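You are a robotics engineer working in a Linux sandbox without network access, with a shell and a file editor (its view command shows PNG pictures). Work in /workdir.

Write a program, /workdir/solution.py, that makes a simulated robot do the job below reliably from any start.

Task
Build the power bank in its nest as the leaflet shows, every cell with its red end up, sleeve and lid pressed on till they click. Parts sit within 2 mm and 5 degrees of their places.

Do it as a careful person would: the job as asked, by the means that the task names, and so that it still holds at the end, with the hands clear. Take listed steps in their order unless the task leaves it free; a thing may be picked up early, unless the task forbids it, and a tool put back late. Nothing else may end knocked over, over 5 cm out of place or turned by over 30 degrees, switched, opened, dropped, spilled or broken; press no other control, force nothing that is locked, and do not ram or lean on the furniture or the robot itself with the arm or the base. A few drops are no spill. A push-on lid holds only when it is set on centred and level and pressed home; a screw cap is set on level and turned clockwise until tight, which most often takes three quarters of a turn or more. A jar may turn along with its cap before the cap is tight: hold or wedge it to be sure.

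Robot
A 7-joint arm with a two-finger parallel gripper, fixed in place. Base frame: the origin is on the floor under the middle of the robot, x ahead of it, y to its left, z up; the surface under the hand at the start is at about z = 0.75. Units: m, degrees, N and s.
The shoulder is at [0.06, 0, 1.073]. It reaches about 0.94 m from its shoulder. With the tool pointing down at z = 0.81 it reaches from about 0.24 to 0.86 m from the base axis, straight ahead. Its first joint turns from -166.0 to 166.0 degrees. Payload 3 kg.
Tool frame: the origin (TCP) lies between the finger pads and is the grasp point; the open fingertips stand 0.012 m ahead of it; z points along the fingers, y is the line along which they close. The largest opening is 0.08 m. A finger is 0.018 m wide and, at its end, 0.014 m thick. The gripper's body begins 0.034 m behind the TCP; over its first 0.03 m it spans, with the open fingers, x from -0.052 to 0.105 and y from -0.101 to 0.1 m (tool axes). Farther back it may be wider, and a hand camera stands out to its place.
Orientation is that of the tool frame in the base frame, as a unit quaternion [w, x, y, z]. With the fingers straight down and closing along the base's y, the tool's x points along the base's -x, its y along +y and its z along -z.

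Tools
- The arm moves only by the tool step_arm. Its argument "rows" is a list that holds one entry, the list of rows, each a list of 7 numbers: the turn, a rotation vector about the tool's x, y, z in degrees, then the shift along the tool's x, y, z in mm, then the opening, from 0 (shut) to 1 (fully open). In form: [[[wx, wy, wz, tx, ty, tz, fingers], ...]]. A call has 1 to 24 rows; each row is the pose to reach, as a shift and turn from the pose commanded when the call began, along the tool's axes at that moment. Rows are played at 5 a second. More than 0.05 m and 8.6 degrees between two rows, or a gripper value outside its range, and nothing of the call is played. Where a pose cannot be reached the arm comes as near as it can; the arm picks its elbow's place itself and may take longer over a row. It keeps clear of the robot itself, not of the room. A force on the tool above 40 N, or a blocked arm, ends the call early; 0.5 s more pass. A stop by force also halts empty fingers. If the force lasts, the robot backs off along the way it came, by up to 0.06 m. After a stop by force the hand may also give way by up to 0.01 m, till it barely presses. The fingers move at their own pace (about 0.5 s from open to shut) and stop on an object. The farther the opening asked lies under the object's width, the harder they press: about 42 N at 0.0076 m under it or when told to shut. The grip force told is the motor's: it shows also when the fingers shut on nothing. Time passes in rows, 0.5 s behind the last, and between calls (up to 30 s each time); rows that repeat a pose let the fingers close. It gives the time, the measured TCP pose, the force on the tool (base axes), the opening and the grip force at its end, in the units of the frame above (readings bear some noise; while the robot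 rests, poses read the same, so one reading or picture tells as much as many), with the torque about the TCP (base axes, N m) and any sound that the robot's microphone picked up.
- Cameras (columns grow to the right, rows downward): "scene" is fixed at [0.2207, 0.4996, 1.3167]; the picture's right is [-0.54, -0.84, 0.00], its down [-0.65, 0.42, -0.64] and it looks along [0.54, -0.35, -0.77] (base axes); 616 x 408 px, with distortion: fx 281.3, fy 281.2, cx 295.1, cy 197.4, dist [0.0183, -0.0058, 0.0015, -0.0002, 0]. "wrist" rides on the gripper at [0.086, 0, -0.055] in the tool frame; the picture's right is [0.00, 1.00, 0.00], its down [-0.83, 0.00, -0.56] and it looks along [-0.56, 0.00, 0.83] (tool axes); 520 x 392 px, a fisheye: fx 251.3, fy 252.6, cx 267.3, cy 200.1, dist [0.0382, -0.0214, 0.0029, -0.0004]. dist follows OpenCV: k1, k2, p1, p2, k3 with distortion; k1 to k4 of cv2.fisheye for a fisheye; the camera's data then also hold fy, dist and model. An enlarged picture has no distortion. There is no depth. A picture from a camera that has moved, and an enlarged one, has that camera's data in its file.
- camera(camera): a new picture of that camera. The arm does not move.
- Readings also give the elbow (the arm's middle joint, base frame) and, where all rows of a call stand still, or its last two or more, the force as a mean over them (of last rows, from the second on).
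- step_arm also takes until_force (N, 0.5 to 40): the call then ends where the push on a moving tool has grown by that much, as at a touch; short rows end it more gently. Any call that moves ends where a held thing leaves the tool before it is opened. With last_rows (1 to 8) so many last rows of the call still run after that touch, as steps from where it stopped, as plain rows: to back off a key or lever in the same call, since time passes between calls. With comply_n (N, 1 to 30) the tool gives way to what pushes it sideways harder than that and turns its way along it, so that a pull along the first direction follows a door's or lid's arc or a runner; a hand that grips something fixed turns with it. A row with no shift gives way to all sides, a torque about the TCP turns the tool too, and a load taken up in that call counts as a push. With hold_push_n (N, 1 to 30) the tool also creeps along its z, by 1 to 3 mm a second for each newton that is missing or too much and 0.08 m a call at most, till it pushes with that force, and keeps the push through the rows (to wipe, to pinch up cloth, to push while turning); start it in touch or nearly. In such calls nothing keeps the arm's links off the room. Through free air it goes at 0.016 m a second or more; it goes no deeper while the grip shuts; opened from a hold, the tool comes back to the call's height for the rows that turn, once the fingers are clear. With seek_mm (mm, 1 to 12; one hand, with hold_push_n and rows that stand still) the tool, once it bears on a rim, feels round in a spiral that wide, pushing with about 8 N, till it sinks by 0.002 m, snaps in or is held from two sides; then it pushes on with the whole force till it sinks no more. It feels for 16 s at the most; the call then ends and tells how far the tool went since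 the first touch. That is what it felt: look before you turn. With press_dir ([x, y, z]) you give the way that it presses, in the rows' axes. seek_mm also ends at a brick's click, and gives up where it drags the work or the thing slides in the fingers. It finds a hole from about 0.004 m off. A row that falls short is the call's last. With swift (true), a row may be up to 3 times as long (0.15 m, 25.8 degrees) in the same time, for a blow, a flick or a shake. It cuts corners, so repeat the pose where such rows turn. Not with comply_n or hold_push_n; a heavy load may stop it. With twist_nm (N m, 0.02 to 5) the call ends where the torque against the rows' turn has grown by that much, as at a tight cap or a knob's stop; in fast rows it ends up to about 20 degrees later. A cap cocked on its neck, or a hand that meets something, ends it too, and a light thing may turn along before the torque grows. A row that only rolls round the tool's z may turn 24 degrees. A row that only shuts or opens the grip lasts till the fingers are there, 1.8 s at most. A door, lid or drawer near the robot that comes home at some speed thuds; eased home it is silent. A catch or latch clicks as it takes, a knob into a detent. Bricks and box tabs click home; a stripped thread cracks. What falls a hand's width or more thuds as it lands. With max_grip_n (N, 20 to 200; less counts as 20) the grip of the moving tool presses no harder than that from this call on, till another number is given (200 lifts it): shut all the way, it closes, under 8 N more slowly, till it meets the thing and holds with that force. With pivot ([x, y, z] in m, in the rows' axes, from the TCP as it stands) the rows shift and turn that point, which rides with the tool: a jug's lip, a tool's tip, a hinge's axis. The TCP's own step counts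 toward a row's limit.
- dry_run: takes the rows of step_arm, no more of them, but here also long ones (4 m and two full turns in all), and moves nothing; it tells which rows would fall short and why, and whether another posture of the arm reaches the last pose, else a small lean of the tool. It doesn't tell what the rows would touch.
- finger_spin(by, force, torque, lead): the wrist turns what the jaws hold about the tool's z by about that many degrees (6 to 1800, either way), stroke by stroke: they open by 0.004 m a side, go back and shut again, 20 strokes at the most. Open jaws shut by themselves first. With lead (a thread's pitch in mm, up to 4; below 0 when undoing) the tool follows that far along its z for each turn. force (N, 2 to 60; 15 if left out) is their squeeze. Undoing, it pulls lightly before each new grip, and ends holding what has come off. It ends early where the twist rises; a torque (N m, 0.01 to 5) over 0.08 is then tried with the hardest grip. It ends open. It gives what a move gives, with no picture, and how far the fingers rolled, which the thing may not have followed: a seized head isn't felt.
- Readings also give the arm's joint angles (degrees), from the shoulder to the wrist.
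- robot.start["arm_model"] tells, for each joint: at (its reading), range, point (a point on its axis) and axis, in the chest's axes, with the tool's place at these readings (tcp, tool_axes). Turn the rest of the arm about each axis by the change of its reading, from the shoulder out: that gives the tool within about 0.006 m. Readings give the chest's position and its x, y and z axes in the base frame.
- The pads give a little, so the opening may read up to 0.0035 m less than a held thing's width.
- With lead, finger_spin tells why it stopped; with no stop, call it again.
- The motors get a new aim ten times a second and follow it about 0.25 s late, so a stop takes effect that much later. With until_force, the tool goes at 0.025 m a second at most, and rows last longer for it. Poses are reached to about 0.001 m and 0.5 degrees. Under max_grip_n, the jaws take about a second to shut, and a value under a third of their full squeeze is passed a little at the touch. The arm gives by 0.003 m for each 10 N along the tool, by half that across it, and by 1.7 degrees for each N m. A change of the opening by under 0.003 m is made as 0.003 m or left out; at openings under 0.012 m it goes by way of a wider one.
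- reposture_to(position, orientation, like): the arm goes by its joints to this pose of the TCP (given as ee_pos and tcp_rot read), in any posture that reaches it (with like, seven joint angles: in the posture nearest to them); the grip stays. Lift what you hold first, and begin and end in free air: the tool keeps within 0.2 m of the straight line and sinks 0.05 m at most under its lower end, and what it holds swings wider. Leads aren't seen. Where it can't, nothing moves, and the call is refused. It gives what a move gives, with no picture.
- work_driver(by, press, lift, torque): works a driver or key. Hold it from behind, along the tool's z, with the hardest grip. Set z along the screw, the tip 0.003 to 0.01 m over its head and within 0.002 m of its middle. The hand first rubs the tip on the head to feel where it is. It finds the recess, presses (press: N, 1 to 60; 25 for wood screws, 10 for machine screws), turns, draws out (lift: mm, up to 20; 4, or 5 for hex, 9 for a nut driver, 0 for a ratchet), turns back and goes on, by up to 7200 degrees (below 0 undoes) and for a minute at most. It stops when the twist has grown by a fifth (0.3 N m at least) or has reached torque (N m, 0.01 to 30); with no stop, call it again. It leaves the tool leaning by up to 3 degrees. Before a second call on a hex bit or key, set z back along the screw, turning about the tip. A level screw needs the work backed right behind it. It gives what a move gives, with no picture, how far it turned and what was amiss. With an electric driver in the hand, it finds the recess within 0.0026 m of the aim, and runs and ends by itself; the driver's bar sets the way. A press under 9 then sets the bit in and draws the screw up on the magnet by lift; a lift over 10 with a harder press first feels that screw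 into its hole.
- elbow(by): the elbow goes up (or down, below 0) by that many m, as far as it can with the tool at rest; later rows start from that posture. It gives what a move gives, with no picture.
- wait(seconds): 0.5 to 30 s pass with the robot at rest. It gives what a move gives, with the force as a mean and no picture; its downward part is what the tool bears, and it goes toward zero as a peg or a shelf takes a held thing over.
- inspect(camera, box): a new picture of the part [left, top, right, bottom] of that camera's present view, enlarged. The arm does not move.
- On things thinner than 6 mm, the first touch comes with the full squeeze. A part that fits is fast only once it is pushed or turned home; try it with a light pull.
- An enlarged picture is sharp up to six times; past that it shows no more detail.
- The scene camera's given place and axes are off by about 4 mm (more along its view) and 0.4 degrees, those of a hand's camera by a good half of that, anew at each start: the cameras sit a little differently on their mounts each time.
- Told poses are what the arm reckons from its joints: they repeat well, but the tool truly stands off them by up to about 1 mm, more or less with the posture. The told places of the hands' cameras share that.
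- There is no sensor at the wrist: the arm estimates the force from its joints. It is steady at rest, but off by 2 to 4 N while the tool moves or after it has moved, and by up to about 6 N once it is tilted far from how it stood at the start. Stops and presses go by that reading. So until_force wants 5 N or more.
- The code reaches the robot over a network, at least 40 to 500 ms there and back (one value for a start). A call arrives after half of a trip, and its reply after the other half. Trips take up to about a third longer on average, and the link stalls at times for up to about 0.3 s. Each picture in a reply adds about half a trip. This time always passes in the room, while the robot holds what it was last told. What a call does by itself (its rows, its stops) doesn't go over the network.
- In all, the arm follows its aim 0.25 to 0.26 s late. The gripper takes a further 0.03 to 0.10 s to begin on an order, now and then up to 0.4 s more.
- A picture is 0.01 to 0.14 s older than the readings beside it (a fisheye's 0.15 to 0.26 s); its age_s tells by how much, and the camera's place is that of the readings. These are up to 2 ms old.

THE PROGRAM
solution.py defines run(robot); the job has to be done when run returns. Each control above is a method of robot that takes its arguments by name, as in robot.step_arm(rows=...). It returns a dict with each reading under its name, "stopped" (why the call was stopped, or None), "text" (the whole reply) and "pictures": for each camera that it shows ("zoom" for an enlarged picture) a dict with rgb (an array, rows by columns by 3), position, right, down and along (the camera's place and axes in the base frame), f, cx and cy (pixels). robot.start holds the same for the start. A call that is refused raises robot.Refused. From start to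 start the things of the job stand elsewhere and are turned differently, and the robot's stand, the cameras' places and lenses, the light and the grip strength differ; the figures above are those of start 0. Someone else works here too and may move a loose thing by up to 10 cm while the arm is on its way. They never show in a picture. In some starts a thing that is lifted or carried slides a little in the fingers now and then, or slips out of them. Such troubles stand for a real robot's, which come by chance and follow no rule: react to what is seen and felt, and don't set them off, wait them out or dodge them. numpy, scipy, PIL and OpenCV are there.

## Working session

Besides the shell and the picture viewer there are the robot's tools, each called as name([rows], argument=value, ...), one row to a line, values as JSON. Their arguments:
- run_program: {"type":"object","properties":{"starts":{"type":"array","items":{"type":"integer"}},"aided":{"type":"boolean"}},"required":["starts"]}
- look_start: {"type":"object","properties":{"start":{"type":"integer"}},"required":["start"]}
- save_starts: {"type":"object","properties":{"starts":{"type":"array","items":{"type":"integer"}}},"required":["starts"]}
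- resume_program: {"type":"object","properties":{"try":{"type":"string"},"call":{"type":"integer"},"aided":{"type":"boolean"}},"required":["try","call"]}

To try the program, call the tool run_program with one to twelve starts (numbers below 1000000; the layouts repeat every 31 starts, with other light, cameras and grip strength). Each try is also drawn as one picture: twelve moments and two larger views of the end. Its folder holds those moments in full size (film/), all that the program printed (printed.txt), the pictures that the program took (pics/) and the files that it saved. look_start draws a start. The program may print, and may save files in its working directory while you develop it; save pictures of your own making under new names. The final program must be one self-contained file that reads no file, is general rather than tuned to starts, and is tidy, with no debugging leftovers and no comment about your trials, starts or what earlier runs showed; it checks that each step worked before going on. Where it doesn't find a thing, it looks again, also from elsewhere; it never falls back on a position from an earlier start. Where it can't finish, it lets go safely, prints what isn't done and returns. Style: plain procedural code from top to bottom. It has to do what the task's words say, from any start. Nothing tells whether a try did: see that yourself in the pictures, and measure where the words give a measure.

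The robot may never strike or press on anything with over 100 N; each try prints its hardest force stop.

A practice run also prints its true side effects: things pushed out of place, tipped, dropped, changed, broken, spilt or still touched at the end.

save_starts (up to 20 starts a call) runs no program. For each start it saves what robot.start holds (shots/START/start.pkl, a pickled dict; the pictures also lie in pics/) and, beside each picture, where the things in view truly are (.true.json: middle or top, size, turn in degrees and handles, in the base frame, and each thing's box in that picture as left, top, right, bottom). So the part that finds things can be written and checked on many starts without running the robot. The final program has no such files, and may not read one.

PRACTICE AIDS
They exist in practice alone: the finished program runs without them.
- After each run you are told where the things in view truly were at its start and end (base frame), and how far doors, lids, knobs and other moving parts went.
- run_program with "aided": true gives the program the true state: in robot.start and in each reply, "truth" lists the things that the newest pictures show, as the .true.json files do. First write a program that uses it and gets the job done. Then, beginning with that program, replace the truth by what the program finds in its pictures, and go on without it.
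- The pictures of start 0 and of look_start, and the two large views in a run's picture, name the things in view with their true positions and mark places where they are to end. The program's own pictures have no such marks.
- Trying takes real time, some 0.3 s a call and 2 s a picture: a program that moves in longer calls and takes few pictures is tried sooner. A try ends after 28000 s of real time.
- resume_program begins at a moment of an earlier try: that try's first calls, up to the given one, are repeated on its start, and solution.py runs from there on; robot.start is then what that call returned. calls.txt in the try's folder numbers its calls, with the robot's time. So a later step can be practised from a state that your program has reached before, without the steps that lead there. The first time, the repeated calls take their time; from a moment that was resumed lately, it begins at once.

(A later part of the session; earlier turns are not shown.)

```bash
cd /workdir; cat src/10_head.py src/20_shapes.py src/80_job.py
```

```text
"""Builds the power bank in its nest: plate, spacer, six cells, cap, board, sleeve, lid.

Lengths are in metres unless they are multiplied by MM. A pose is a 4 x 4 matrix. A part's frame
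lies in the middle of its underside, x along its long side and z up as it stands in the bank.
The bench frame lies on the bench under the nest, x toward the leaflet.
"""
from types import SimpleNamespace

import cv2
import numpy as np
from scipy import ndimage
from scipy.optimize import least_squares
from scipy.spatial.transform import Rotation

MM = 0.001
UP = np.array([0.0, 0.0, 1.0])


class Trouble(Exception):
    """A step did not work out; it may be tried again."""


# ---------------------------------------------------------------- poses

def pose_of(position=(0, 0, 0), rotation=np.eye(3)):
    pose = np.eye(4)
    pose[:3, :3], pose[:3, 3] = rotation, position
    return pose


def shift(x=0.0, y=0.0, z=0.0):
    return pose_of((x, y, z))


def turn(axis, degrees):
    return pose_of(rotation=Rotation.from_euler(axis, degrees, degrees=True).as_matrix())


def inverse(pose):
    return np.linalg.inv(pose)


def apply(pose, points):
    return np.asarray(points) @ pose[:3, :3].T + pose[:3, 3]


def unit(vectors):
    return vectors / (np.linalg.norm(vectors, axis=-1, keepdims=True) + 1e-12)


def step_of(vector):
    """The pose of a shift and a rotation vector (radians)."""
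    return pose_of(vector[:3], Rotation.from_rotvec(vector[3:]).as_matrix())


def vector_of(pose):
    return np.r_[pose[:3, 3], Rotation.from_matrix(pose[:3, :3]).as_rotvec()]


def heading(vector):
    return np.degrees(np.arctan2(vector[1], vector[0]))


def angle_between(a, b):
    return np.degrees(np.arccos(np.clip(unit(a) @ unit(b), -1, 1)))


def distance(a, b):
    return np.linalg.norm(a[:3, 3] - b[:3, 3])


# ---------------------------------------------------------------- shapes of the parts

def prism(length, width, radius, low, high, at=(0, 0), edges="top bottom sides"):
    """A rounded box in mm, with the edges of it that show in a picture."""
    return SimpleNamespace(half=np.array([length, width]) * MM / 2, radius=radius * MM, low=low * MM,
                           high=high * MM, at=np.array(at) * MM, edges=edges.split())


def block(length, width, low, high, at=(0, 0)):
    """A box in mm, as its middle and its half sizes."""
    return np.array([*at, (low + high) / 2]) * MM, np.array([length, width, high - low]) * MM / 2


def walls(length, width, thickness, low, high):
    return ([block(length, thickness, low, high, (0, side * (width - thickness) / 2)) for side in (-1, 1)]
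            + [block(thickness, width, low, high, (side * (length - thickness) / 2, 0)) for side in (-1, 1)])


HOLES = [(x, y) for x in (-22, 0, 22) for y in (-11, 11)]
CELL_RADIUS, CELL_LENGTH = 9.2 * MM, 65 * MM
RIM = 18 * MM

OUTLINES = {
    "nest": [prism(120.6, 96.4, 5, 0, 5.6, edges="top"), prism(90.6, 67.6, 4, 6, 11.6, edges="top"),
             prism(79.2, 57, 0, 6, 12, edges="top"), prism(75, 53, 3, 6, 17.6, edges="top"),
             prism(70.4, 48.3, 0, 9, 16.5, edges="top"),
             prism(8, 8, 4, 6, 7.8, (-53.5, 0), "top"), prism(8, 8, 4, 6, 7.8, (53.5, 0), "top")],
    "plate": [prism(69, 47, 3, 0, 1.5, edges="contour")] + [prism(12.2, 12.2, 6.1, 0, 1.9, at, "top") for at in HOLES],
    "spacer": ([prism(69, 47, 3, 0, 20)] + [prism(21.1, 21.1, 10.55, 0, 20, at, "top") for at in HOLES]
               + [prism(19, 19, 9.5, 0, 20, at, "under") for at in HOLES]),
    "cell": [prism(18.4, 18.4, 9.2, 0.2, 64.7), prism(18.4, 18.4, 9.2, 57.2, 64.7, edges="band")],
    "cap": [prism(69.1, 47.1, 3, 0, 12.2), prism(59.3, 39.2, 0, 0, 12.2, edges="top"),
            prism(8, 6, 0, 0, 9.6, (-20, 0), "top"), prism(8, 6, 0, 0, 9.6, (20, 0), "top")]
           + [prism(21.1, 21.1, 10.55, 0, 8, at, "under") for at in HOLES],
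    "board": [prism(55.8, 36, 1.5, 0, 1.2, edges="contour"), prism(41.9, 14, 0.3, 1.2, 15.6),
              prism(39.9, 12, 0, 0, 16.6, edges="top"), prism(5.3, 5.3, 2.65, 0, 17, edges="top")],
    "sleeve": [prism(75, 53, 3.7, 0, 72), prism(70.3, 48.2, 0, 1.1, 70.9, edges="top bottom")],
    "lid": [prism(74.9, 53, 4, 5.5, 11), prism(43.2, 16, 0, 0, 11, edges="top under"),
            prism(69, 47, 3, 0, 5.5, edges="under")],
}
BODIES = {
    "nest": ([block(120, 96, 0, 5.6)] + walls(90, 67, 5, 6, 11.6) + walls(74, 52, 1.8, 6, 16.5)
             + walls(75, 53, 1.2, 6, 17.6) + [block(70, 48, 6, 8.8)]),
    "plate": [block(69, 47, 0, 1.5)],
    "spacer": [block(69, 43, 0, 20), block(65, 47, 0, 20)],
    "cell": [block(17, 7, 0, 65), block(7, 17, 0, 65), block(13, 13, 0, 65)],
    "cap": [block(69, 43, 0, 9.5), block(65, 47, 0, 9.5)] + walls(67.5, 45.5, 4, 9.5, 12),
    "board": [block(56, 36, 0, 1.2), block(42, 14, 1.2, 15.6), block(40, 12, 15.6, 16.6)],
    "sleeve": ([block(72.6, 50.6, 1.4, 70.6)] + [block(68, 1.2, 0, 72, (0, y)) for y in (-25.9, 25.9)]
               + [block(1.2, 46, 0, 72, (x, 0)) for x in (-36.9, 36.9)]),
    "lid": [block(75, 47, 5, 11), block(69, 53, 5, 11), block(69, 47, 0, 5)],
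}


def part_of(name, pose):
    return SimpleNamespace(name=name, pose=pose, moves=0)


def middle_of(part):
    return apply(part.pose, BODIES[part.name][0][0])


def end_for_end(name, pose):
    """The pose of a part that fills the same place upside down."""
    return pose @ shift(z=height_of(name)) @ turn("y", 180)


def canonical(name, pose):
    """A cell looks the same however it is rolled; its y is taken to point as far up as it can."""
    return pose @ turn("z", heading(pose[2, :2]) - 90) if name == "cell" else pose


def height_of(name):
    return max(middle[2] + half[2] for middle, half in BODIES[name])


def boxes_of(name, pose):
    return [(pose @ shift(*middle), half) for middle, half in BODIES[name]]


def rim_pieces(shape):
    """Short pieces of a prism's outline: five points each, and the outward normals there."""
    along = np.linspace(-0.4, 0.4, 5)
    if shape.radius >= shape.half.min() - 1e-6:
        count = 12 if shape.radius > 8 * MM else 6
        angles = (np.arange(count)[:, None] + along) * 2 * np.pi / count
        normals = np.stack([np.cos(angles), np.sin(angles)], -1)
        return shape.at + shape.radius * normals, normals
    points, normals = [], []
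    for normal in np.array([[1.0, 0], [-1, 0], [0, 1], [0, -1]]):
        tangent = normal[::-1]
        reach = np.abs(tangent) @ shape.half - max(shape.radius, 0.7 * MM)
        count = max(1, round(reach / (3 * MM)))
        spots = ((np.arange(count)[:, None] + 0.5 + along) / count * 2 - 1) * reach
        points.append(shape.at + normal * shape.half + spots[..., None] * tangent)
        normals.append(np.broadcast_to(normal, points[-1].shape))
    return np.concatenate(points), np.concatenate(normals)


def edge_pieces(name, eye):
    """The pieces of a part's edges that face an eye; both are given in the part's frame."""
    pieces = []
    for shape in OUTLINES[name]:
        points, normals = rim_pieces(shape)
        facing = np.sum(normals[:, 2] * (eye[:2] - points[:, 2]), -1) > 0
        over, under = eye[2] > shape.high, eye[2] < shape.low
        kinds = {"top": [(shape.high, facing | over)], "bottom": [(shape.low, facing | under)],
                 "contour": [(shape.high, ~facing), (shape.low, facing | under)],
                 "band": [(shape.low, facing)], "under": [(shape.low, np.full(len(points), under))]}
        for height, keep in (ring for kind in shape.edges for ring in kinds.get(kind, [])):
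            pieces.append(np.concatenate([points[keep], np.full((keep.sum(), 5, 1), height)], -1))
        if "sides" in shape.edges:
            count = max(1, round((shape.high - shape.low) / (6 * MM)))
            heights = shape.low + (shape.high - shape.low) / count * (
                np.arange(count)[:, None] + np.linspace(0.15, 0.85, 5))
            for corner in np.array([[1, 1], [1, -1], [-1, 1], [-1, -1]]):
                middle = shape.at + corner * (shape.half - shape.radius)
                toward = eye[:2] - middle
                spread = np.arccos(min(1.0, shape.radius / np.linalg.norm(toward)))
                for angle in np.radians(heading(toward)) + np.array([-spread, spread]):
                    normal = np.array([np.cos(angle), np.sin(angle)])
                    if np.all(normal * corner > 0):
                        spot = np.broadcast_to(middle + shape.radius * normal, (count, 5, 2))
                        pieces.append(np.concatenate([spot, heights[..., None]], -1))
    return np.concatenate(pieces)


def crossings(points, rays, boxes, margin):
    """For each box, grown by a margin: how many rays from each point its line enters and leaves the box."""
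    for pose, half in boxes:
        start, ray = (points - pose[:3, 3]) @ pose[:3, :3], rays @ pose[:3, :3] + 1e-12
        size = np.maximum(half + margin, 1e-5)
        a, b = (-size - start) / ray, (size - start) / ray
        yield np.minimum(a, b).max(1), np.maximum(a, b).min(1)


def hidden(points, eye, boxes, margin=0.0):
    """Which points lie behind one of the boxes, seen from the eye."""
    result = np.zeros(len(points), bool)
    for near, far in crossings(points, eye - points, boxes, margin):
        result |= (near < far) & (far > 0) & (near < 1)
    return result


def rise_over(points, boxes, margin=0.0):
    """How far each point would have to rise to be over all the boxes; below 0 where it could sink."""
    rise = np.full(len(points), -1.0)
    for low, high in crossings(points, UP, boxes, margin):
        rise = np.where(low < high, np.maximum(rise, high), rise)
    return rise


def gap_to(points, boxes):
    """How far each point is from the nearest box; below 0 inside one."""
    gaps = np.full(len(points), 1.0)
    for pose, half in boxes:
        out = np.abs((points - pose[:3, 3]) @ pose[:3, :3]) - half
        gaps = np.minimum(gaps, np.linalg.norm(np.maximum(out, 0), axis=1) + np.minimum(out.max(1), 0))
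    return gaps


def hand_boxes(tool, opening):
    side = opening / MM / 2
    parts = [block(64, 204, -100, -36)]
    for sign in (-1, 1):
        parts += [block(18, 14, -7, 12, (0, sign * (side + 7))), block(20, 18, -36, -7, (0, sign * (side + 17)))]
    return [(tool @ shift(*middle), half) for middle, half in parts]


def box_points(middle, half, spacing):
    """Points all over the faces of a box."""
    lines = [np.linspace(-h, h, 2 + int(2 * h / spacing)) for h in half]
    points = np.stack(np.meshgrid(*lines), -1).reshape(-1, 3)
    return middle + points[np.any(np.abs(points) > half - 1e-9, 1)]


def points_of(name):
    return np.concatenate([box_points(*body, 8 * MM) for body in BODIES[name]])


PALM_POINTS = np.concatenate([box_points(*body, 12 * MM) for body in (
    block(44, 202, -44, -34), block(84, 202, -110, -44, (-10, 0)), block(36, 44, -95, -44, (87, 0)),
    block(110, 110, -250, -110))])


def finger_points(opening):
    """Points round both fingers, whose ends have rounded corners."""
    outline = (0, 12), (4.5, 12), (7.7, 10.7), (9, 7.5), (9, 0), (9, -7)
    points = [(x * sign, y, z) for sign in (-1, 1) for x, z in outline for y in (0, 7, 14)]
    points += [(x, y, z) for x in (-10, 10) for z, ys in ((-18, (14, 21)), (-26, (12, 26))) for y in ys]
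    points = np.array(points) * MM + [0, opening / 2, 0]
    return np.concatenate([points, points * [1, -1, 1]])


# ---------------------------------------------------------------- the job

BENCH_HEIGHT = 0.75
STEPS = ["plate", "spacer"] + ["cell"] * 6 + ["cap", "board", "sleeve", "lid"]
# Per part, in mm over the bench: its underside when it is set on, and when it begins to enter.
LEVELS = {"plate": (9, 18), "spacer": (10.9, 18), "cell": (10.9, 30.9), "cap": (68, 75.9), "board": (78.1, 80.2),
          "sleeve": (19, 80.2), "lid": (85.5, 94.6)}
CARRIERS = {"cell": "spacer", "cap": "spacer", "board": "cap"}
SNAP_FITS = ("sleeve", "lid")


def built(job, name):
    return [part for part in job.built if part.name == name]


def seat_of(job, name, like=np.eye(4)):
    """Where the next part belongs, going by the part that takes it; turned as near to a pose as it may be."""
    pose = built(job, CARRIERS[name])[0].pose if name in CARRIERS else job.nest
    way = heading(pose[:3, 0]) + (0 if pose[:3, 0] @ like[:3, 0] > 0 else 180)
    if name == "cell":
        holes = [pose @ shift(x * MM, y * MM) for x, y in HOLES]
        free = [hole for hole in holes if all(distance(hole, cell.pose) > 10 * MM for cell in built(job, "cell"))]
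        under = [hole for hole in free if np.linalg.norm((hole - like)[:2, 3]) < 11 * MM]
        pose, way = (under + free)[0], heading(like[:3, 0])
    return shift(*pose[:2, 3], job.bench[2, 3] + LEVELS[name][0] * MM) @ turn("z", way)


def seat_choices(job, name):
    seat = raised(seat_of(job, name), {"cell": 14 * MM, "plate": 12 * MM}.get(name, 0))
    return [(0, seat @ turn("z", way)) for way in range(0, 360, 20 if name == "cell" else 180)]


def fetch_far_parts(job):
    """Brings the far parts nearer while the stack in the nest is too low to bar the way to them."""
    later = SimpleNamespace(**{**vars(job), "built": list(job.built), "loose": list(job.loose)})
    for name in STEPS[len(job.built):]:
        part = next((part for part in later.loose if part.name == name), None)
        if part and name not in ("plate", "spacer", "cell") and not part.moves:
            plan = plan_for(later, part, seat_choices(later, name))
            far = np.linalg.norm((middle_of(part) - job.shoulder)[:2]) > 0.78
            plan = (not plan or (far and not plan.seats)) and handier_move(job, part)
            if plan:
                print("early", name, round(plan.cost, 1))  # DEV
                carry_out(job, plan)
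        later.loose = [other for other in later.loose if other is not part]
        later.built.append(part_of(name, seat_of(later, name)))


def fetch(job, name):
    """Gets a part into the hand so that it can be seated, first putting it handier if need be.
    Gives the seat, turned as suits the grasp."""
    for _ in range(8):
        parts = sorted((part for part in job.loose if part.name == name),
                       key=lambda part: (-part.moves, apply(inverse(job.bench), middle_of(part))[1]))
        if not parts:
            raise Trouble(f"no {name} is to be seen")
        plan = next_move(job, parts, seat_choices(job, name))
        if not plan:
            drag(job, parts[0])
            lose(job, parts[0])
            raise Trouble(f"the {name} could not be taken where it lay")
        print("move", plan.part.name, plan.seats, round(plan.cost, 1), round(plan.grasp.cost, 1), round(plan.grasp.width * 1e3), (inverse(job.bench) @ plan.place)[:3, 3])  # DEV
        if plan.seats:
            pick(job, plan.part, plan.grasp)
            return seat_of(job, name, plan.place)
        carry_out(job, plan)
    raise Trouble(f"the {name} could not be put handy")


def set_in_place(job, name):
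    """Fetches a part, brings it onto its seat and lets it go there."""
    seat = mouth = fetch(job, name)
    if name == "sleeve":
        mouth = shift(*(built(job, "cap")[0].pose - seat)[:2, 3]) @ seat
    entry = (LEVELS[name][1] - LEVELS[name][0]) * MM
    top = max(corners_of(part.name, part.pose, 0)[:, 2].max() for part in [part_of("nest", job.nest)] + job.built)
    tool, clear = tool_for(job, mouth), top - seat[2, 3] + 12 * MM
    lowest = raised(tool, min(entry, 14 * MM) if name == "cell" else entry)
    travel(job, raised(tool, clear), [lowest, withdrawn(lowest)])
    job.clicks = 0
    insert(job, mouth, seat, entry, clear)
    job.unsettled = let_go(job, seat)


def settle(job):
    """Makes sure that the part that was let go in the nest sits right, and presses a snap fit home.
    A part that can't be put right where it is counts as loose again."""
    part = job.unsettled
    for nudges in range(3):
        seat = seat_of(job, part.name, part.pose)
        if part.name in SNAP_FITS and job.clicks:
            break
        if not find_in_nest(job, part):
            lose(job, part)
            raise Trouble(f"the {part.name} is not to be seen in the nest")
        if sits_right(part, seat):
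            break
        if nudges == 2 or distance(part.pose, seat) > 20 * MM:
            print("TROUBLE (take out)", part.name)  # DEV
            job.unsettled, part.moves = None, 9
            return
        print("TROUBLE (nudge)", part.name)  # DEV
        nudge(job, part, seat)
    if part.name in SNAP_FITS:
        part.pose = seat
        for _ in range(3):
            if not job.clicks:
                press_home(job, part)
        if not job.clicks:
            job.unclicked.append(part.name)
    job.loose = [other for other in job.loose if other is not part]
    job.built.append(part)
    job.unsettled, job.clicks = None, 0


def get_free(job):
    """Lays down what the hand holds and takes the hand up."""
    job.aim, job.unsettled = job.tool, None
    if job.held:
        lay_aside(job)
    move(job, raised(job.aim, max(0, job.bench[2, 3] + 0.24 - job.aim[2, 3])), 15 * MM)


def find_missing(job, views, attempt):
    """Searches for the parts whose places aren't known. One that lies on its seat is left to be settled there."""
    for name in missing(job):
        part = search(job, views, name, attempt)
        if part:
            part.moves = int(name == "cell")
            job.loose.append(part)
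            print("found", name, middle_of(part), part.pose[:3, 2]); compare(job)  # DEV
            if name == STEPS[len(job.built)] and is_upright(part.pose):
                if distance(part.pose, seat_of(job, name, part.pose)) < 20 * MM:
                    job.unsettled = part


def take_stock(job, attempt):
    """Checks that the loose parts still lie where they did, and searches for those that don't."""
    views = overview(job, attempt)
    find_leaflet(job, views)
    for part in job.loose:
        if weighed(views, part.name, part.pose, [3, 3, 1, 0, 0, 3]).score < 0.4:
            print("gone", part.name)  # DEV
            lose(job, part)
    find_missing(job, views, attempt)


def prepare(job):
    """Finds the nest, the leaflet and the parts, and learns how the camera sits on the hand. Which way round
    the sleeve lies shows only from near by."""
    views = find_nest(job)
    find_leaflet(job, views)
    survey(job, views)
    calibrate(job)
    job.ready = True
    for sleeve in [part for part in job.loose if part.name == "sleeve"]:
        lose(job, sleeve)
    find_missing(job, views, 0)


def new_job(robot):
    job = SimpleNamespace(robot=robot, ready=False, held=None, unsettled=None, loose=[], built=[], unclicked=[],
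                          last_seen={}, failed_grasps=[], clicks=0, mounts=[], correction=np.eye(4),
                          fingers=FULL_OPENING)
    take_reading(job, robot.start)
    job.aim = job.tool
    job.arm, job.chest = robot.start["arm_model"], np.array(robot.start["chest position"])
    job.shoulder = job.chest + job.arm["point"][0]
    job.lens = view_of(robot.start["pictures"]["wrist"])
    job.mount = inverse(job.tool) @ job.lens.told
    job.bench = job.nest = shift(z=BENCH_HEIGHT)
    job.leaflet = shift(0.14)
    return job


def build_next(job):
    """Carries out the next step of the leaflet."""
    count = len(job.built)
    for _ in range(3):
        checkpoint(job, STEPS[count])  # DEV
        if job.unsettled:
            go_to_look(job, middle_of(job.unsettled), heading(job.nest[:3, 3] - job.shoulder), 0, 0.2)
        else:
            if count == 0:
                fetch_far_parts(job)
            set_in_place(job, STEPS[count])
        settle(job)
        if len(job.built) > count:
            return
    raise Trouble(f"the {STEPS[count]} won't sit right")


def leave(job):
    """Leaves the hand empty, open and clear of the work."""
    try:
        get_free(job)
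    except (Trouble, job.robot.Refused) as trouble:
        print(f"Trouble: {trouble}.")
    if job.held:
        job.held = None
        move(job, raised(job.tool, job.bench[2, 3] - job.tool[2, 3]), 4 * MM, guard=6, may_stop=ANY_REASON)
        set_fingers(job, job.opening + 10 * MM)
        move(job, raised(job.aim, 0.1), 15 * MM, may_stop=ANY_REASON)


def run(robot):
    job = new_job(robot)
    if RESUME: vars(job).update(pickle.loads(RESUME))  # DEV
    failures = 0
    while len(job.built) < len(STEPS) and failures < 7:
        try:
            if failures:
                get_free(job)
            if job.ready:
                take_stock(job, failures)
            else:
                prepare(job)
            if missing(job):
                take_stock(job, failures + 1)
            build_next(job)
            failures = 0
        except (Trouble, robot.Refused) as trouble:
            print(f"Trouble: {trouble}.")
            failures += 1
            checkpoint(job, "trouble")  # DEV
    leave(job)
    undone = STEPS[len(job.built):] + [f"the click of the {name}" for name in job.unclicked]
    print("Not done: " + ", ".join(undone) + "." if undone else "Done: the power bank is built.")
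```

```bash
cd /workdir; cat src/70_handle.py
```

```text
# ---------------------------------------------------------------- taking and putting

def in_the_way(job, view, without=None):
    """The boxes of all parts but one, for working out what a picture can't show."""
    boxes = [box for part in job.built + job.loose if part is not without for box in boxes_of(part.name, part.pose)]
    return boxes + (boxes_of(job.held.name, view.tool @ job.held.pose) if job.held else [])


def among_parts(job, view, without=None):
    """The same view with the nest and all parts but one in the way."""
    return seen_past(view, in_the_way(job, view, without) + boxes_of("nest", job.nest))


def measure(job, part, spread):
    """Looks at a loose part and fits it anew, by its edges and its colour; raises Trouble if it isn't there."""
    view = among_parts(job, with_white(job, look(job, corners_of(part.name, part.pose, 12 * MM))), part)
    fits = []
    for allowed in ([1.5, 1.5, 0.5, 0, 0, 1.5], spread):
        pose, support = fit_part([view], part.name, part.pose, allowed)
        match = cell_match(view, pose) if part.name == "cell" else colour_matches([view], part.name, pose)[0] + 0.4
        note(part.name, pose, support, part.pose); print("   match", round(match, 2))  # DEV
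        if support > 0.6 and match > 0.6:
            fits.append((support * min(match, 1)**2, pose))
    if not fits:
        lose(job, part)
        raise Trouble(f"the {part.name} is not where it was")
    part.pose = max(fits, key=lambda fit: fit[0])[1]


def measure_held(job):
    """Finds how the held part sits between the fingers. Tells whether it could be made out."""
    held = job.held
    view = look(job, corners_of(held.name, job.tool @ held.pose, 10 * MM))
    view.boxes += [box for part in job.built + job.loose for box in boxes_of(part.name, part.pose)]
    spreads = [0.8, 0.5, 0.8, 0.4, 0.7, 0.5], [3, 0.7, 3, 0.6, 4, 0.7], [10, 1, 10, 1.5, 16, 1.5]
    pose, support = likeliest_fit([view], held.name, view.tool @ held.expected, spreads, view.tool @ shift(z=6 * MM))
    note("held " + held.name, inverse(view.tool) @ pose, support, held.pose)  # DEV
    if support > 0.5:
        held.pose = inverse(view.tool) @ pose
        if displacement(held.name, held.pose, held.expected) > 1.2 * MM:
            held.expected = held.pose
    return support > 0.5


def displacement(name, a, b):
    """How far a part's corners move at the most from one pose to another."""
    return np.linalg.norm(corners_of(name, a, 0) - corners_of(name, b, 0), axis=1).max()


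def pick(job, part, grasp):
    """Goes to a part, measures it from near by, takes it and lifts it clear."""
    tool = part.pose @ grasp.pose
    job.failed_grasps.append(tool)
    set_fingers(job, grasp.opening)
    travel(job, backed(tool, 55 * MM), [tool, raised(tool, 30 * MM)])
    for spread in ([10, 10, 0.5, 0, 0, 8], [2, 2, 0.5, 0, 0, 2]):
        before = part.pose
        measure(job, part, spread)
        tool = part.pose @ grasp.pose
        approach(job, backed(tool, 28 * MM), 6 * MM)
        if displacement(part.name, before, part.pose) < 3 * MM:
            break
    move_exactly(job, backed(tool, 24 * MM), 0.9 * MM)
    lose(job, part)
    if move(job, job.aim @ shift(z=24 * MM), 2.5 * MM, guard=7, rest=1) and distance(job.tool, tool) > 2 * MM:
        move(job, backed(job.aim, 30 * MM), 10 * MM)
        raise Trouble(f"the fingers met something on the way to the {part.name}")
    move_exactly(job, tool, 0.7 * MM)
    if grasp.feels:
        move(job, raised(job.aim, -5 * MM), 0.6 * MM, guard=5)
    set_fingers(job, 0)
    if abs(job.opening - grasp.width + MM) > 2.5 * MM:
        set_fingers(job, grasp.opening)
        move(job, backed(job.aim, 30 * MM), 10 * MM)
        raise Trouble(f"the {part.name} was not gripped")
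    job.failed_grasps.pop()
    pose = inverse(job.tool) @ part.pose
    job.held = SimpleNamespace(name=part.name, pose=pose, expected=pose, width=job.opening, origin=part.pose)
    move(job, raised(job.aim, 30 * MM), 6 * MM)


def let_go(job, place):
    """Opens the fingers a little and draws them back. Gives the part, which is loose again."""
    part, width = part_of(job.held.name, canonical(job.held.name, place)), job.held.width
    job.held = None
    job.loose.append(part)
    set_fingers(job, width + 6 * MM)
    away = withdrawn(job.aim)
    move(job, backed(job.aim, 20 * MM), 5 * MM)
    move(job, away, 15 * MM)
    return part


def tool_for(job, place):
    return place @ inverse(job.held.pose)


def put_down(job, place, anyhow=False):
    """Sets the held part on the bench or in the rack and gives it as a loose part."""
    name = job.held.name
    travel(job, raised(tool_for(job, place), 30 * MM), [tool_for(job, place), withdrawn(tool_for(job, place))])
    if not measure_held(job) and not anyhow:
        raise Trouble(f"the {name} can't be made out in the hand")
    move_exactly(job, raised(tool_for(job, place), 22 * MM), 0.9 * MM)
    if not move(job, raised(job.aim, -18 * MM), 3 * MM, guard=7):
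        move(job, raised(job.aim, -7 * MM), 0.8 * MM, guard=5)
    elif not anyhow:
        move(job, raised(job.aim, 30 * MM), 10 * MM)
        raise Trouble(f"something lies where the {name} was to be put")
    return let_go(job, place)


def turn_behind_rack(job, place):
    """Turns the held cell most of the way to how it is to lie, with the rack between it and the bench's edge."""
    spot, tool = apply(job.bench, BEHIND_RACK), tool_for(job, place)
    for end in next_postures(job, [raised(tool, 30 * MM), tool, withdrawn(tool)])[:1]:
        stops = tool_poses(job, np.linspace(job.joints, end, 11)[[1, -2]])
        stops = [shift(*spot - middle_of(part_of("cell", stop @ job.held.pose))) @ stop for stop in stops]
        if all(has_room_at(job, stop, 5 * MM) for stop in stops):
            for stop in stops:
                travel(job, stop)


def carry_out(job, plan):
    """Takes a part and puts it down elsewhere. One that was let go on an edge is searched for anew."""
    pick(job, plan.part, plan.grasp)
    if plan.part.name == "cell" and angle_between(plan.part.pose[:3, 2], plan.place[:3, 2]) > 135:
        job.turning = True  # DEV
        turn_behind_rack(job, plan.place)
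    part = put_down(job, plan.place)
    job.turning = False  # DEV
    part.moves = plan.part.moves + 1
    if part.name in SIDES and not is_upright(part.pose):
        lose(job, part)
        take_stock(job, 0)


def drag(job, part):
    """Draws a part that can't be taken where it lies into the open."""
    tools = drag_for(job, part)
    if tools is None:
        return
    start, end = tools
    set_fingers(job, 0)
    travel(job, raised(start, 40 * MM), tools)
    move(job, raised(start, 8 * MM), 8 * MM, guard=7)
    touched = move(job, raised(start, -12 * MM), 1.5 * MM, guard=5)
    move(job, shift(*(end - start)[:3, 3]) @ job.aim, 3 * MM, may_stop=ANY_REASON, push=7 if touched else None)
    move(job, raised(job.aim, 40 * MM), 10 * MM)
    part.pose = shift(*(end - start)[:3, 3]) @ part.pose


def lay_aside(job):
    """Puts the held part back where it was taken from, or else on a free place."""
    held = job.held
    part = part_of(held.name, held.origin)
    grasp, boxes = grasp_of(inverse(held.pose), held.width, 0), obstacles(job)
    places = [(0, held.origin)] if distance(held.origin, job.nest) > 0.1 else []
    if held.name == "cell":
        places += free_slots(job, part)
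    else:
        places += free_places(job, part, attitude_of(held.origin), [(way, 1) for way in range(0, 360, 45)], 0.63)
    place, _ = cheapest([(cost, (cost, pose)) for cost, pose in places],
                        lambda place: place[0] + place_cost(job, place[1], grasp, boxes))
    if not place:
        raise Trouble(f"there is no place to lay the {held.name} aside")
    put_down(job, place[1], anyhow=True)


# ---------------------------------------------------------------- work at the nest

def look_at_nest(job):
    """A picture of the nest and of all that is in or over it."""
    parts = [part_of("nest", job.nest)] + job.built + [part for part in job.loose if part is job.unsettled]
    if job.held:
        parts.append(part_of(job.held.name, job.tool @ job.held.pose))
    points = np.concatenate([corners_of(part.name, part.pose, 3 * MM) for part in parts])
    points = points[in_picture(job.lens, project(camera_now(job), points))]
    return look(job, points if len(points) else None)


def arm_error(job, views):
    """The motion from where the nest is to where it seems to be in the arm's present posture."""
    views = [seen_past(view, in_the_way(job, view)) for view in views]
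    motion, support = fit_parts(views, [part_of("nest", job.nest)], [1.3, 1.3, 1.3, 0, 0, 0.3])
    note("arm error", motion @ job.nest, support, job.nest)  # DEV
    return motion if support > 0.6 and distance(motion @ job.nest, job.nest) < 2.5 * MM else np.eye(4)


def release_height(job, seat):
    """How far above its seat the held part has to be let go for the fingers to stay clear."""
    boxes = obstacles(job)
    for height in np.arange(0, 30, 0.25) * MM:
        tool = raised(tool_for(job, seat), height)
        if all(gap_to(apply(tool, finger_points(job.held.width + spare)), boxes).min() > 0.7 * MM
               for spare in (0, 3 * MM, 6 * MM)):
            break
    return height


def lower(job, mouth, seat, entry):
    """Lowers the held part through the mouth, a pose over its seat, as far as the fingers can go with it.
    Tells whether it got there."""
    height = release_height(job, seat)
    start, end = max(entry, height) + 2 * MM, height or -1.5 * MM
    move_exactly(job, raised(tool_for(job, mouth), start))
    touched = move(job, raised(job.aim, max(end - start, -12 * MM)), 1.2 * MM, guard=7, rest=1)
    if not touched and end - start < -12 * MM:
        touched = move(job, raised(seat @ inverse(mouth) @ job.aim, end - start + 12 * MM), 2 * MM, guard=7, rest=1)
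    for _ in range(2):
        left = (job.tool @ job.held.pose)[2, 3] - seat[2, 3] - height
        print(f"lower {job.held.name} release {height*1e3:.1f} left {left*1e3:.1f} touched {touched}", job.reply["contact_force"], (inverse(seat) @ job.tool @ job.held.pose)[:2, 3] * 1e3)  # DEV
        if left < 2.2 * MM:
            return True
        if touched:
            break
        touched = move(job, raised(job.aim, -2.5 * MM), 0.8 * MM, guard=5, rest=1)
    return False


def insert(job, mouth, seat, entry, clear):
    """Brings the held part from a clear height over its seat down onto it; it begins to enter at the entry's
    height. Where it lands on a rim, it is lifted, measured anew and tried a little to the side."""
    error = None
    for dx, dy in ((0, 0), (0, 0), (1, 0), (-1, 0), (0, 1), (0, -1), (1, 1), (-1, -1), (1, -1), (-1, 1)):
        if not measure_held(job):
            raise Trouble(f"the {job.held.name} can't be made out in the hand")
        move(job, raised(tool_for(job, mouth), clear), 8 * MM)
        if not move(job, raised(tool_for(job, mouth), entry + 7 * MM), 5 * MM, guard=9):
            if error is None or dx == dy == 0:
                error = arm_error(job, [look_at_nest(job)])
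            aside = shift(1.3 * MM * dx, 1.3 * MM * dy)
            if lower(job, error @ mouth @ aside, error @ seat @ aside, entry):
                return
        move(job, raised(tool_for(job, mouth), clear), 8 * MM)
    raise Trouble(f"the {job.held.name} does not go in")


def find_in_nest(job, part):
    """Looks at a part in the nest from where the hand is and, but for a cell, also from straight above.
    Tells whether it is there."""
    views = [look_at_nest(job)]
    across = shift(*0.7 * (part.pose - camera_now(job).pose)[:2, 3], 15 * MM)
    if part.name != "cell" and go_if_able(job, across @ job.aim):
        views.append(look_at_nest(job))
    error = arm_error(job, views)
    views = [among_parts(job, view, part) for view in views]
    spreads = [1, 1, 0.6, 0.7, 0.7, 1], [3, 3, 4, 4, 4, 4], [9, 9, 12, 11, 11, 11]
    pose, support = likeliest_fit(views, part.name, error @ part.pose, spreads)
    note("seated " + part.name, inverse(error) @ pose, support, part.pose)  # DEV
    if support < 0.55 or (part.name == "cell" and cell_match(views[0], pose) < 0.6):
        return False
    part.pose = inverse(error) @ pose
    return True


def sits_right(part, seat):
    off = inverse(seat) @ part.pose
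    slack, tilt = (2.5 * MM, 4.5) if part.name == "cell" else (1.6 * MM, 1.8)
    return np.abs(off[:2, 3]).max() < slack and abs(off[2, 3]) < 2.2 * MM and angle_between(off[:3, 2], UP) < tilt


def touch_top(job, part, seat):
    """Sets the fingertips lightly on a part's top."""
    top = apply(part.pose, [0, 0, height_of(part.name)])
    level = shift(*top + 12 * MM * UP) @ turn("z", heading(part.pose[:3, 0]))
    over = min((level @ turn("z", flip) @ DOWN for flip in (0, 180)),
               key=lambda pose: angle_between(pose[:3, 0], job.tool[:3, 0]))
    set_fingers(job, 34 * MM if part.name in SNAP_FITS else 0)
    travel(job, raised(over, 28 * MM), [over])
    move(job, raised(over, 7 * MM), 7 * MM)
    if not move(job, raised(over, seat[2, 3] - part.pose[2, 3] - 11 * MM), 1 * MM, guard=6):
        raise Trouble(f"the {part.name} was not felt")


def nudge(job, part, seat):
    """Slides a part that hangs on a rim over its seat with the fingertips, and pushes it down."""
    touch_top(job, part, seat)
    if part.name != "cell":
        middle, way = part.pose[:3, 3], heading(seat[:3, 0]) - heading(part.pose[:3, 0])
        move(job, raised(job.aim, -2 * MM), rest=1)
        move(job, shift(*seat[:2, 3], middle[2]) @ turn("z", way) @ shift(*-middle) @ job.aim, 0.7 * MM, rest=1)
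    move(job, raised(job.aim, seat[2, 3] - part.pose[2, 3] - 4 * MM), 0.8 * MM, guard=6)
    move(job, raised(job.tool, 50 * MM), 10 * MM)
    set_fingers(job, 60 * MM)
    part.pose = seat


def press_home(job, part):
    """Presses on a part's top with the fingertips, harder and harder, till it clicks or the arm stops."""
    touch_top(job, part, part.pose)
    touching = job.tool
    for _ in range(16):
        print("press", round((job.tool[2, 3] - touching[2, 3]) * 1e3, 1), job.reply["contact_force"])  # DEV
        if job.clicks or move(job, raised(job.aim, -2.2 * MM), rest=1, may_stop=ANY_REASON):
            break
    move(job, raised(touching, 45 * MM), 6 * MM)
```

```bash
cd /workdir; ls runs/027_start269 | head -30; grep -n -E "Trouble|found|=====|gone|^move" runs/027_start269/log.txt | cut -c1-170 | tail -70
```

```text
c0122.0.pkl
c0203.1.pkl
c0282.2.pkl
c0342.6.pkl
c0386.6.pkl
c0546.3.pkl
c0667.0.pkl
c0805.6.pkl
c0925.2.pkl
c1050.3.pkl
c1085.9.pkl
c1128.7.pkl
c1172.2.pkl
c1242.0.pkl
c1278.3.pkl
c1320.8.pkl
c1402.2.pkl
calls.txt
film
film.png
log.txt
moves.txt
pics
printed.txt
s012.pkl
s036.pkl
s088.pkl
s095.pkl
s098.pkl
s105.pkl
46:found sleeve [0.637 0.036 0.777] [0.704 0.71  0.002]
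48:===== plate 122.0
49:move plate True 0.4 0.0 47 [ 0.    -0.     0.021]
68:===== spacer 203.1
69:move spacer True 0.4 0.0 47 [ 0.    -0.     0.011]
93:===== cell 282.2
94:move cell False 9.2 0.0 65 [-0.035 -0.301  0.008]
101:Trouble: the cell slipped out of the fingers (emulated).
102:===== trouble 342.6
123:found cell [0.518 0.275 0.764] [ 0.987  0.008 -0.158]
125:===== cell 386.6
126:move cell False 5.2 1.0 18 [0.076 0.208 0.008]
134:move cell True 0.4 0 18 [ 0.011 -0.022  0.025]
152:===== cell 546.3
153:move cell False 7.1 0.0 65 [-0.124  0.074  0.013]
161:move cell True 3.8 0 18 [-0.011 -0.022  0.025]
179:===== cell 667.0
180:move cell False 6.7 0.0 65 [-0.124  0.108  0.013]
188:move cell True 2.5 0 18 [ 0.011 -0.     0.025]
206:===== cell 805.6
207:move cell False 3.1 0.0 65 [-0.124  0.142  0.013]
215:move cell True 1.4 0 18 [-0.011 -0.     0.025]
233:===== cell 925.2
234:move cell False 1.8 0.0 65 [-0.123  0.176  0.013]
242:move cell True 0.6 0 18 [0.011 0.022 0.025]
260:===== cell 1050.3
261:move cell False 6.0 0.0 65 [-0.124  0.21   0.013]
268:Trouble: the cell slipped out of the fingers (emulated).
269:===== trouble 1085.9
292:found cell [0.475 0.378 0.763] [ 1.     0.017 -0.018]
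294:===== cell 1128.7
295:move cell False 5.1 0.0 65 [-0.124  0.21   0.013]
301:Trouble: the cell slipped out of the fingers.
302:===== trouble 1172.2
307:gone board
325:found cell [0.554 0.325 0.759] [-0.054  0.999  0.008]
338:found board [ 0.761 -0.086  0.751] [ 0.    -0.001  1.   ]
340:===== cell 1242.0
341:move cell False 2.5 0.0 65 [-0.124  0.21   0.013]
348:Trouble: the cell slipped out of the fingers (emulated).
349:===== trouble 1278.3
372:found cell [0.542 0.362 0.759] [-0.244  0.97   0.007]
374:===== cell 1320.8
375:move cell False 2.2 0.0 65 [-0.124  0.21   0.013]
383:move cell True 0.4 0 18 [-0.011  0.022  0.025]
389:Trouble: the cell slipped out of the fingers.
390:===== trouble 1402.2
```

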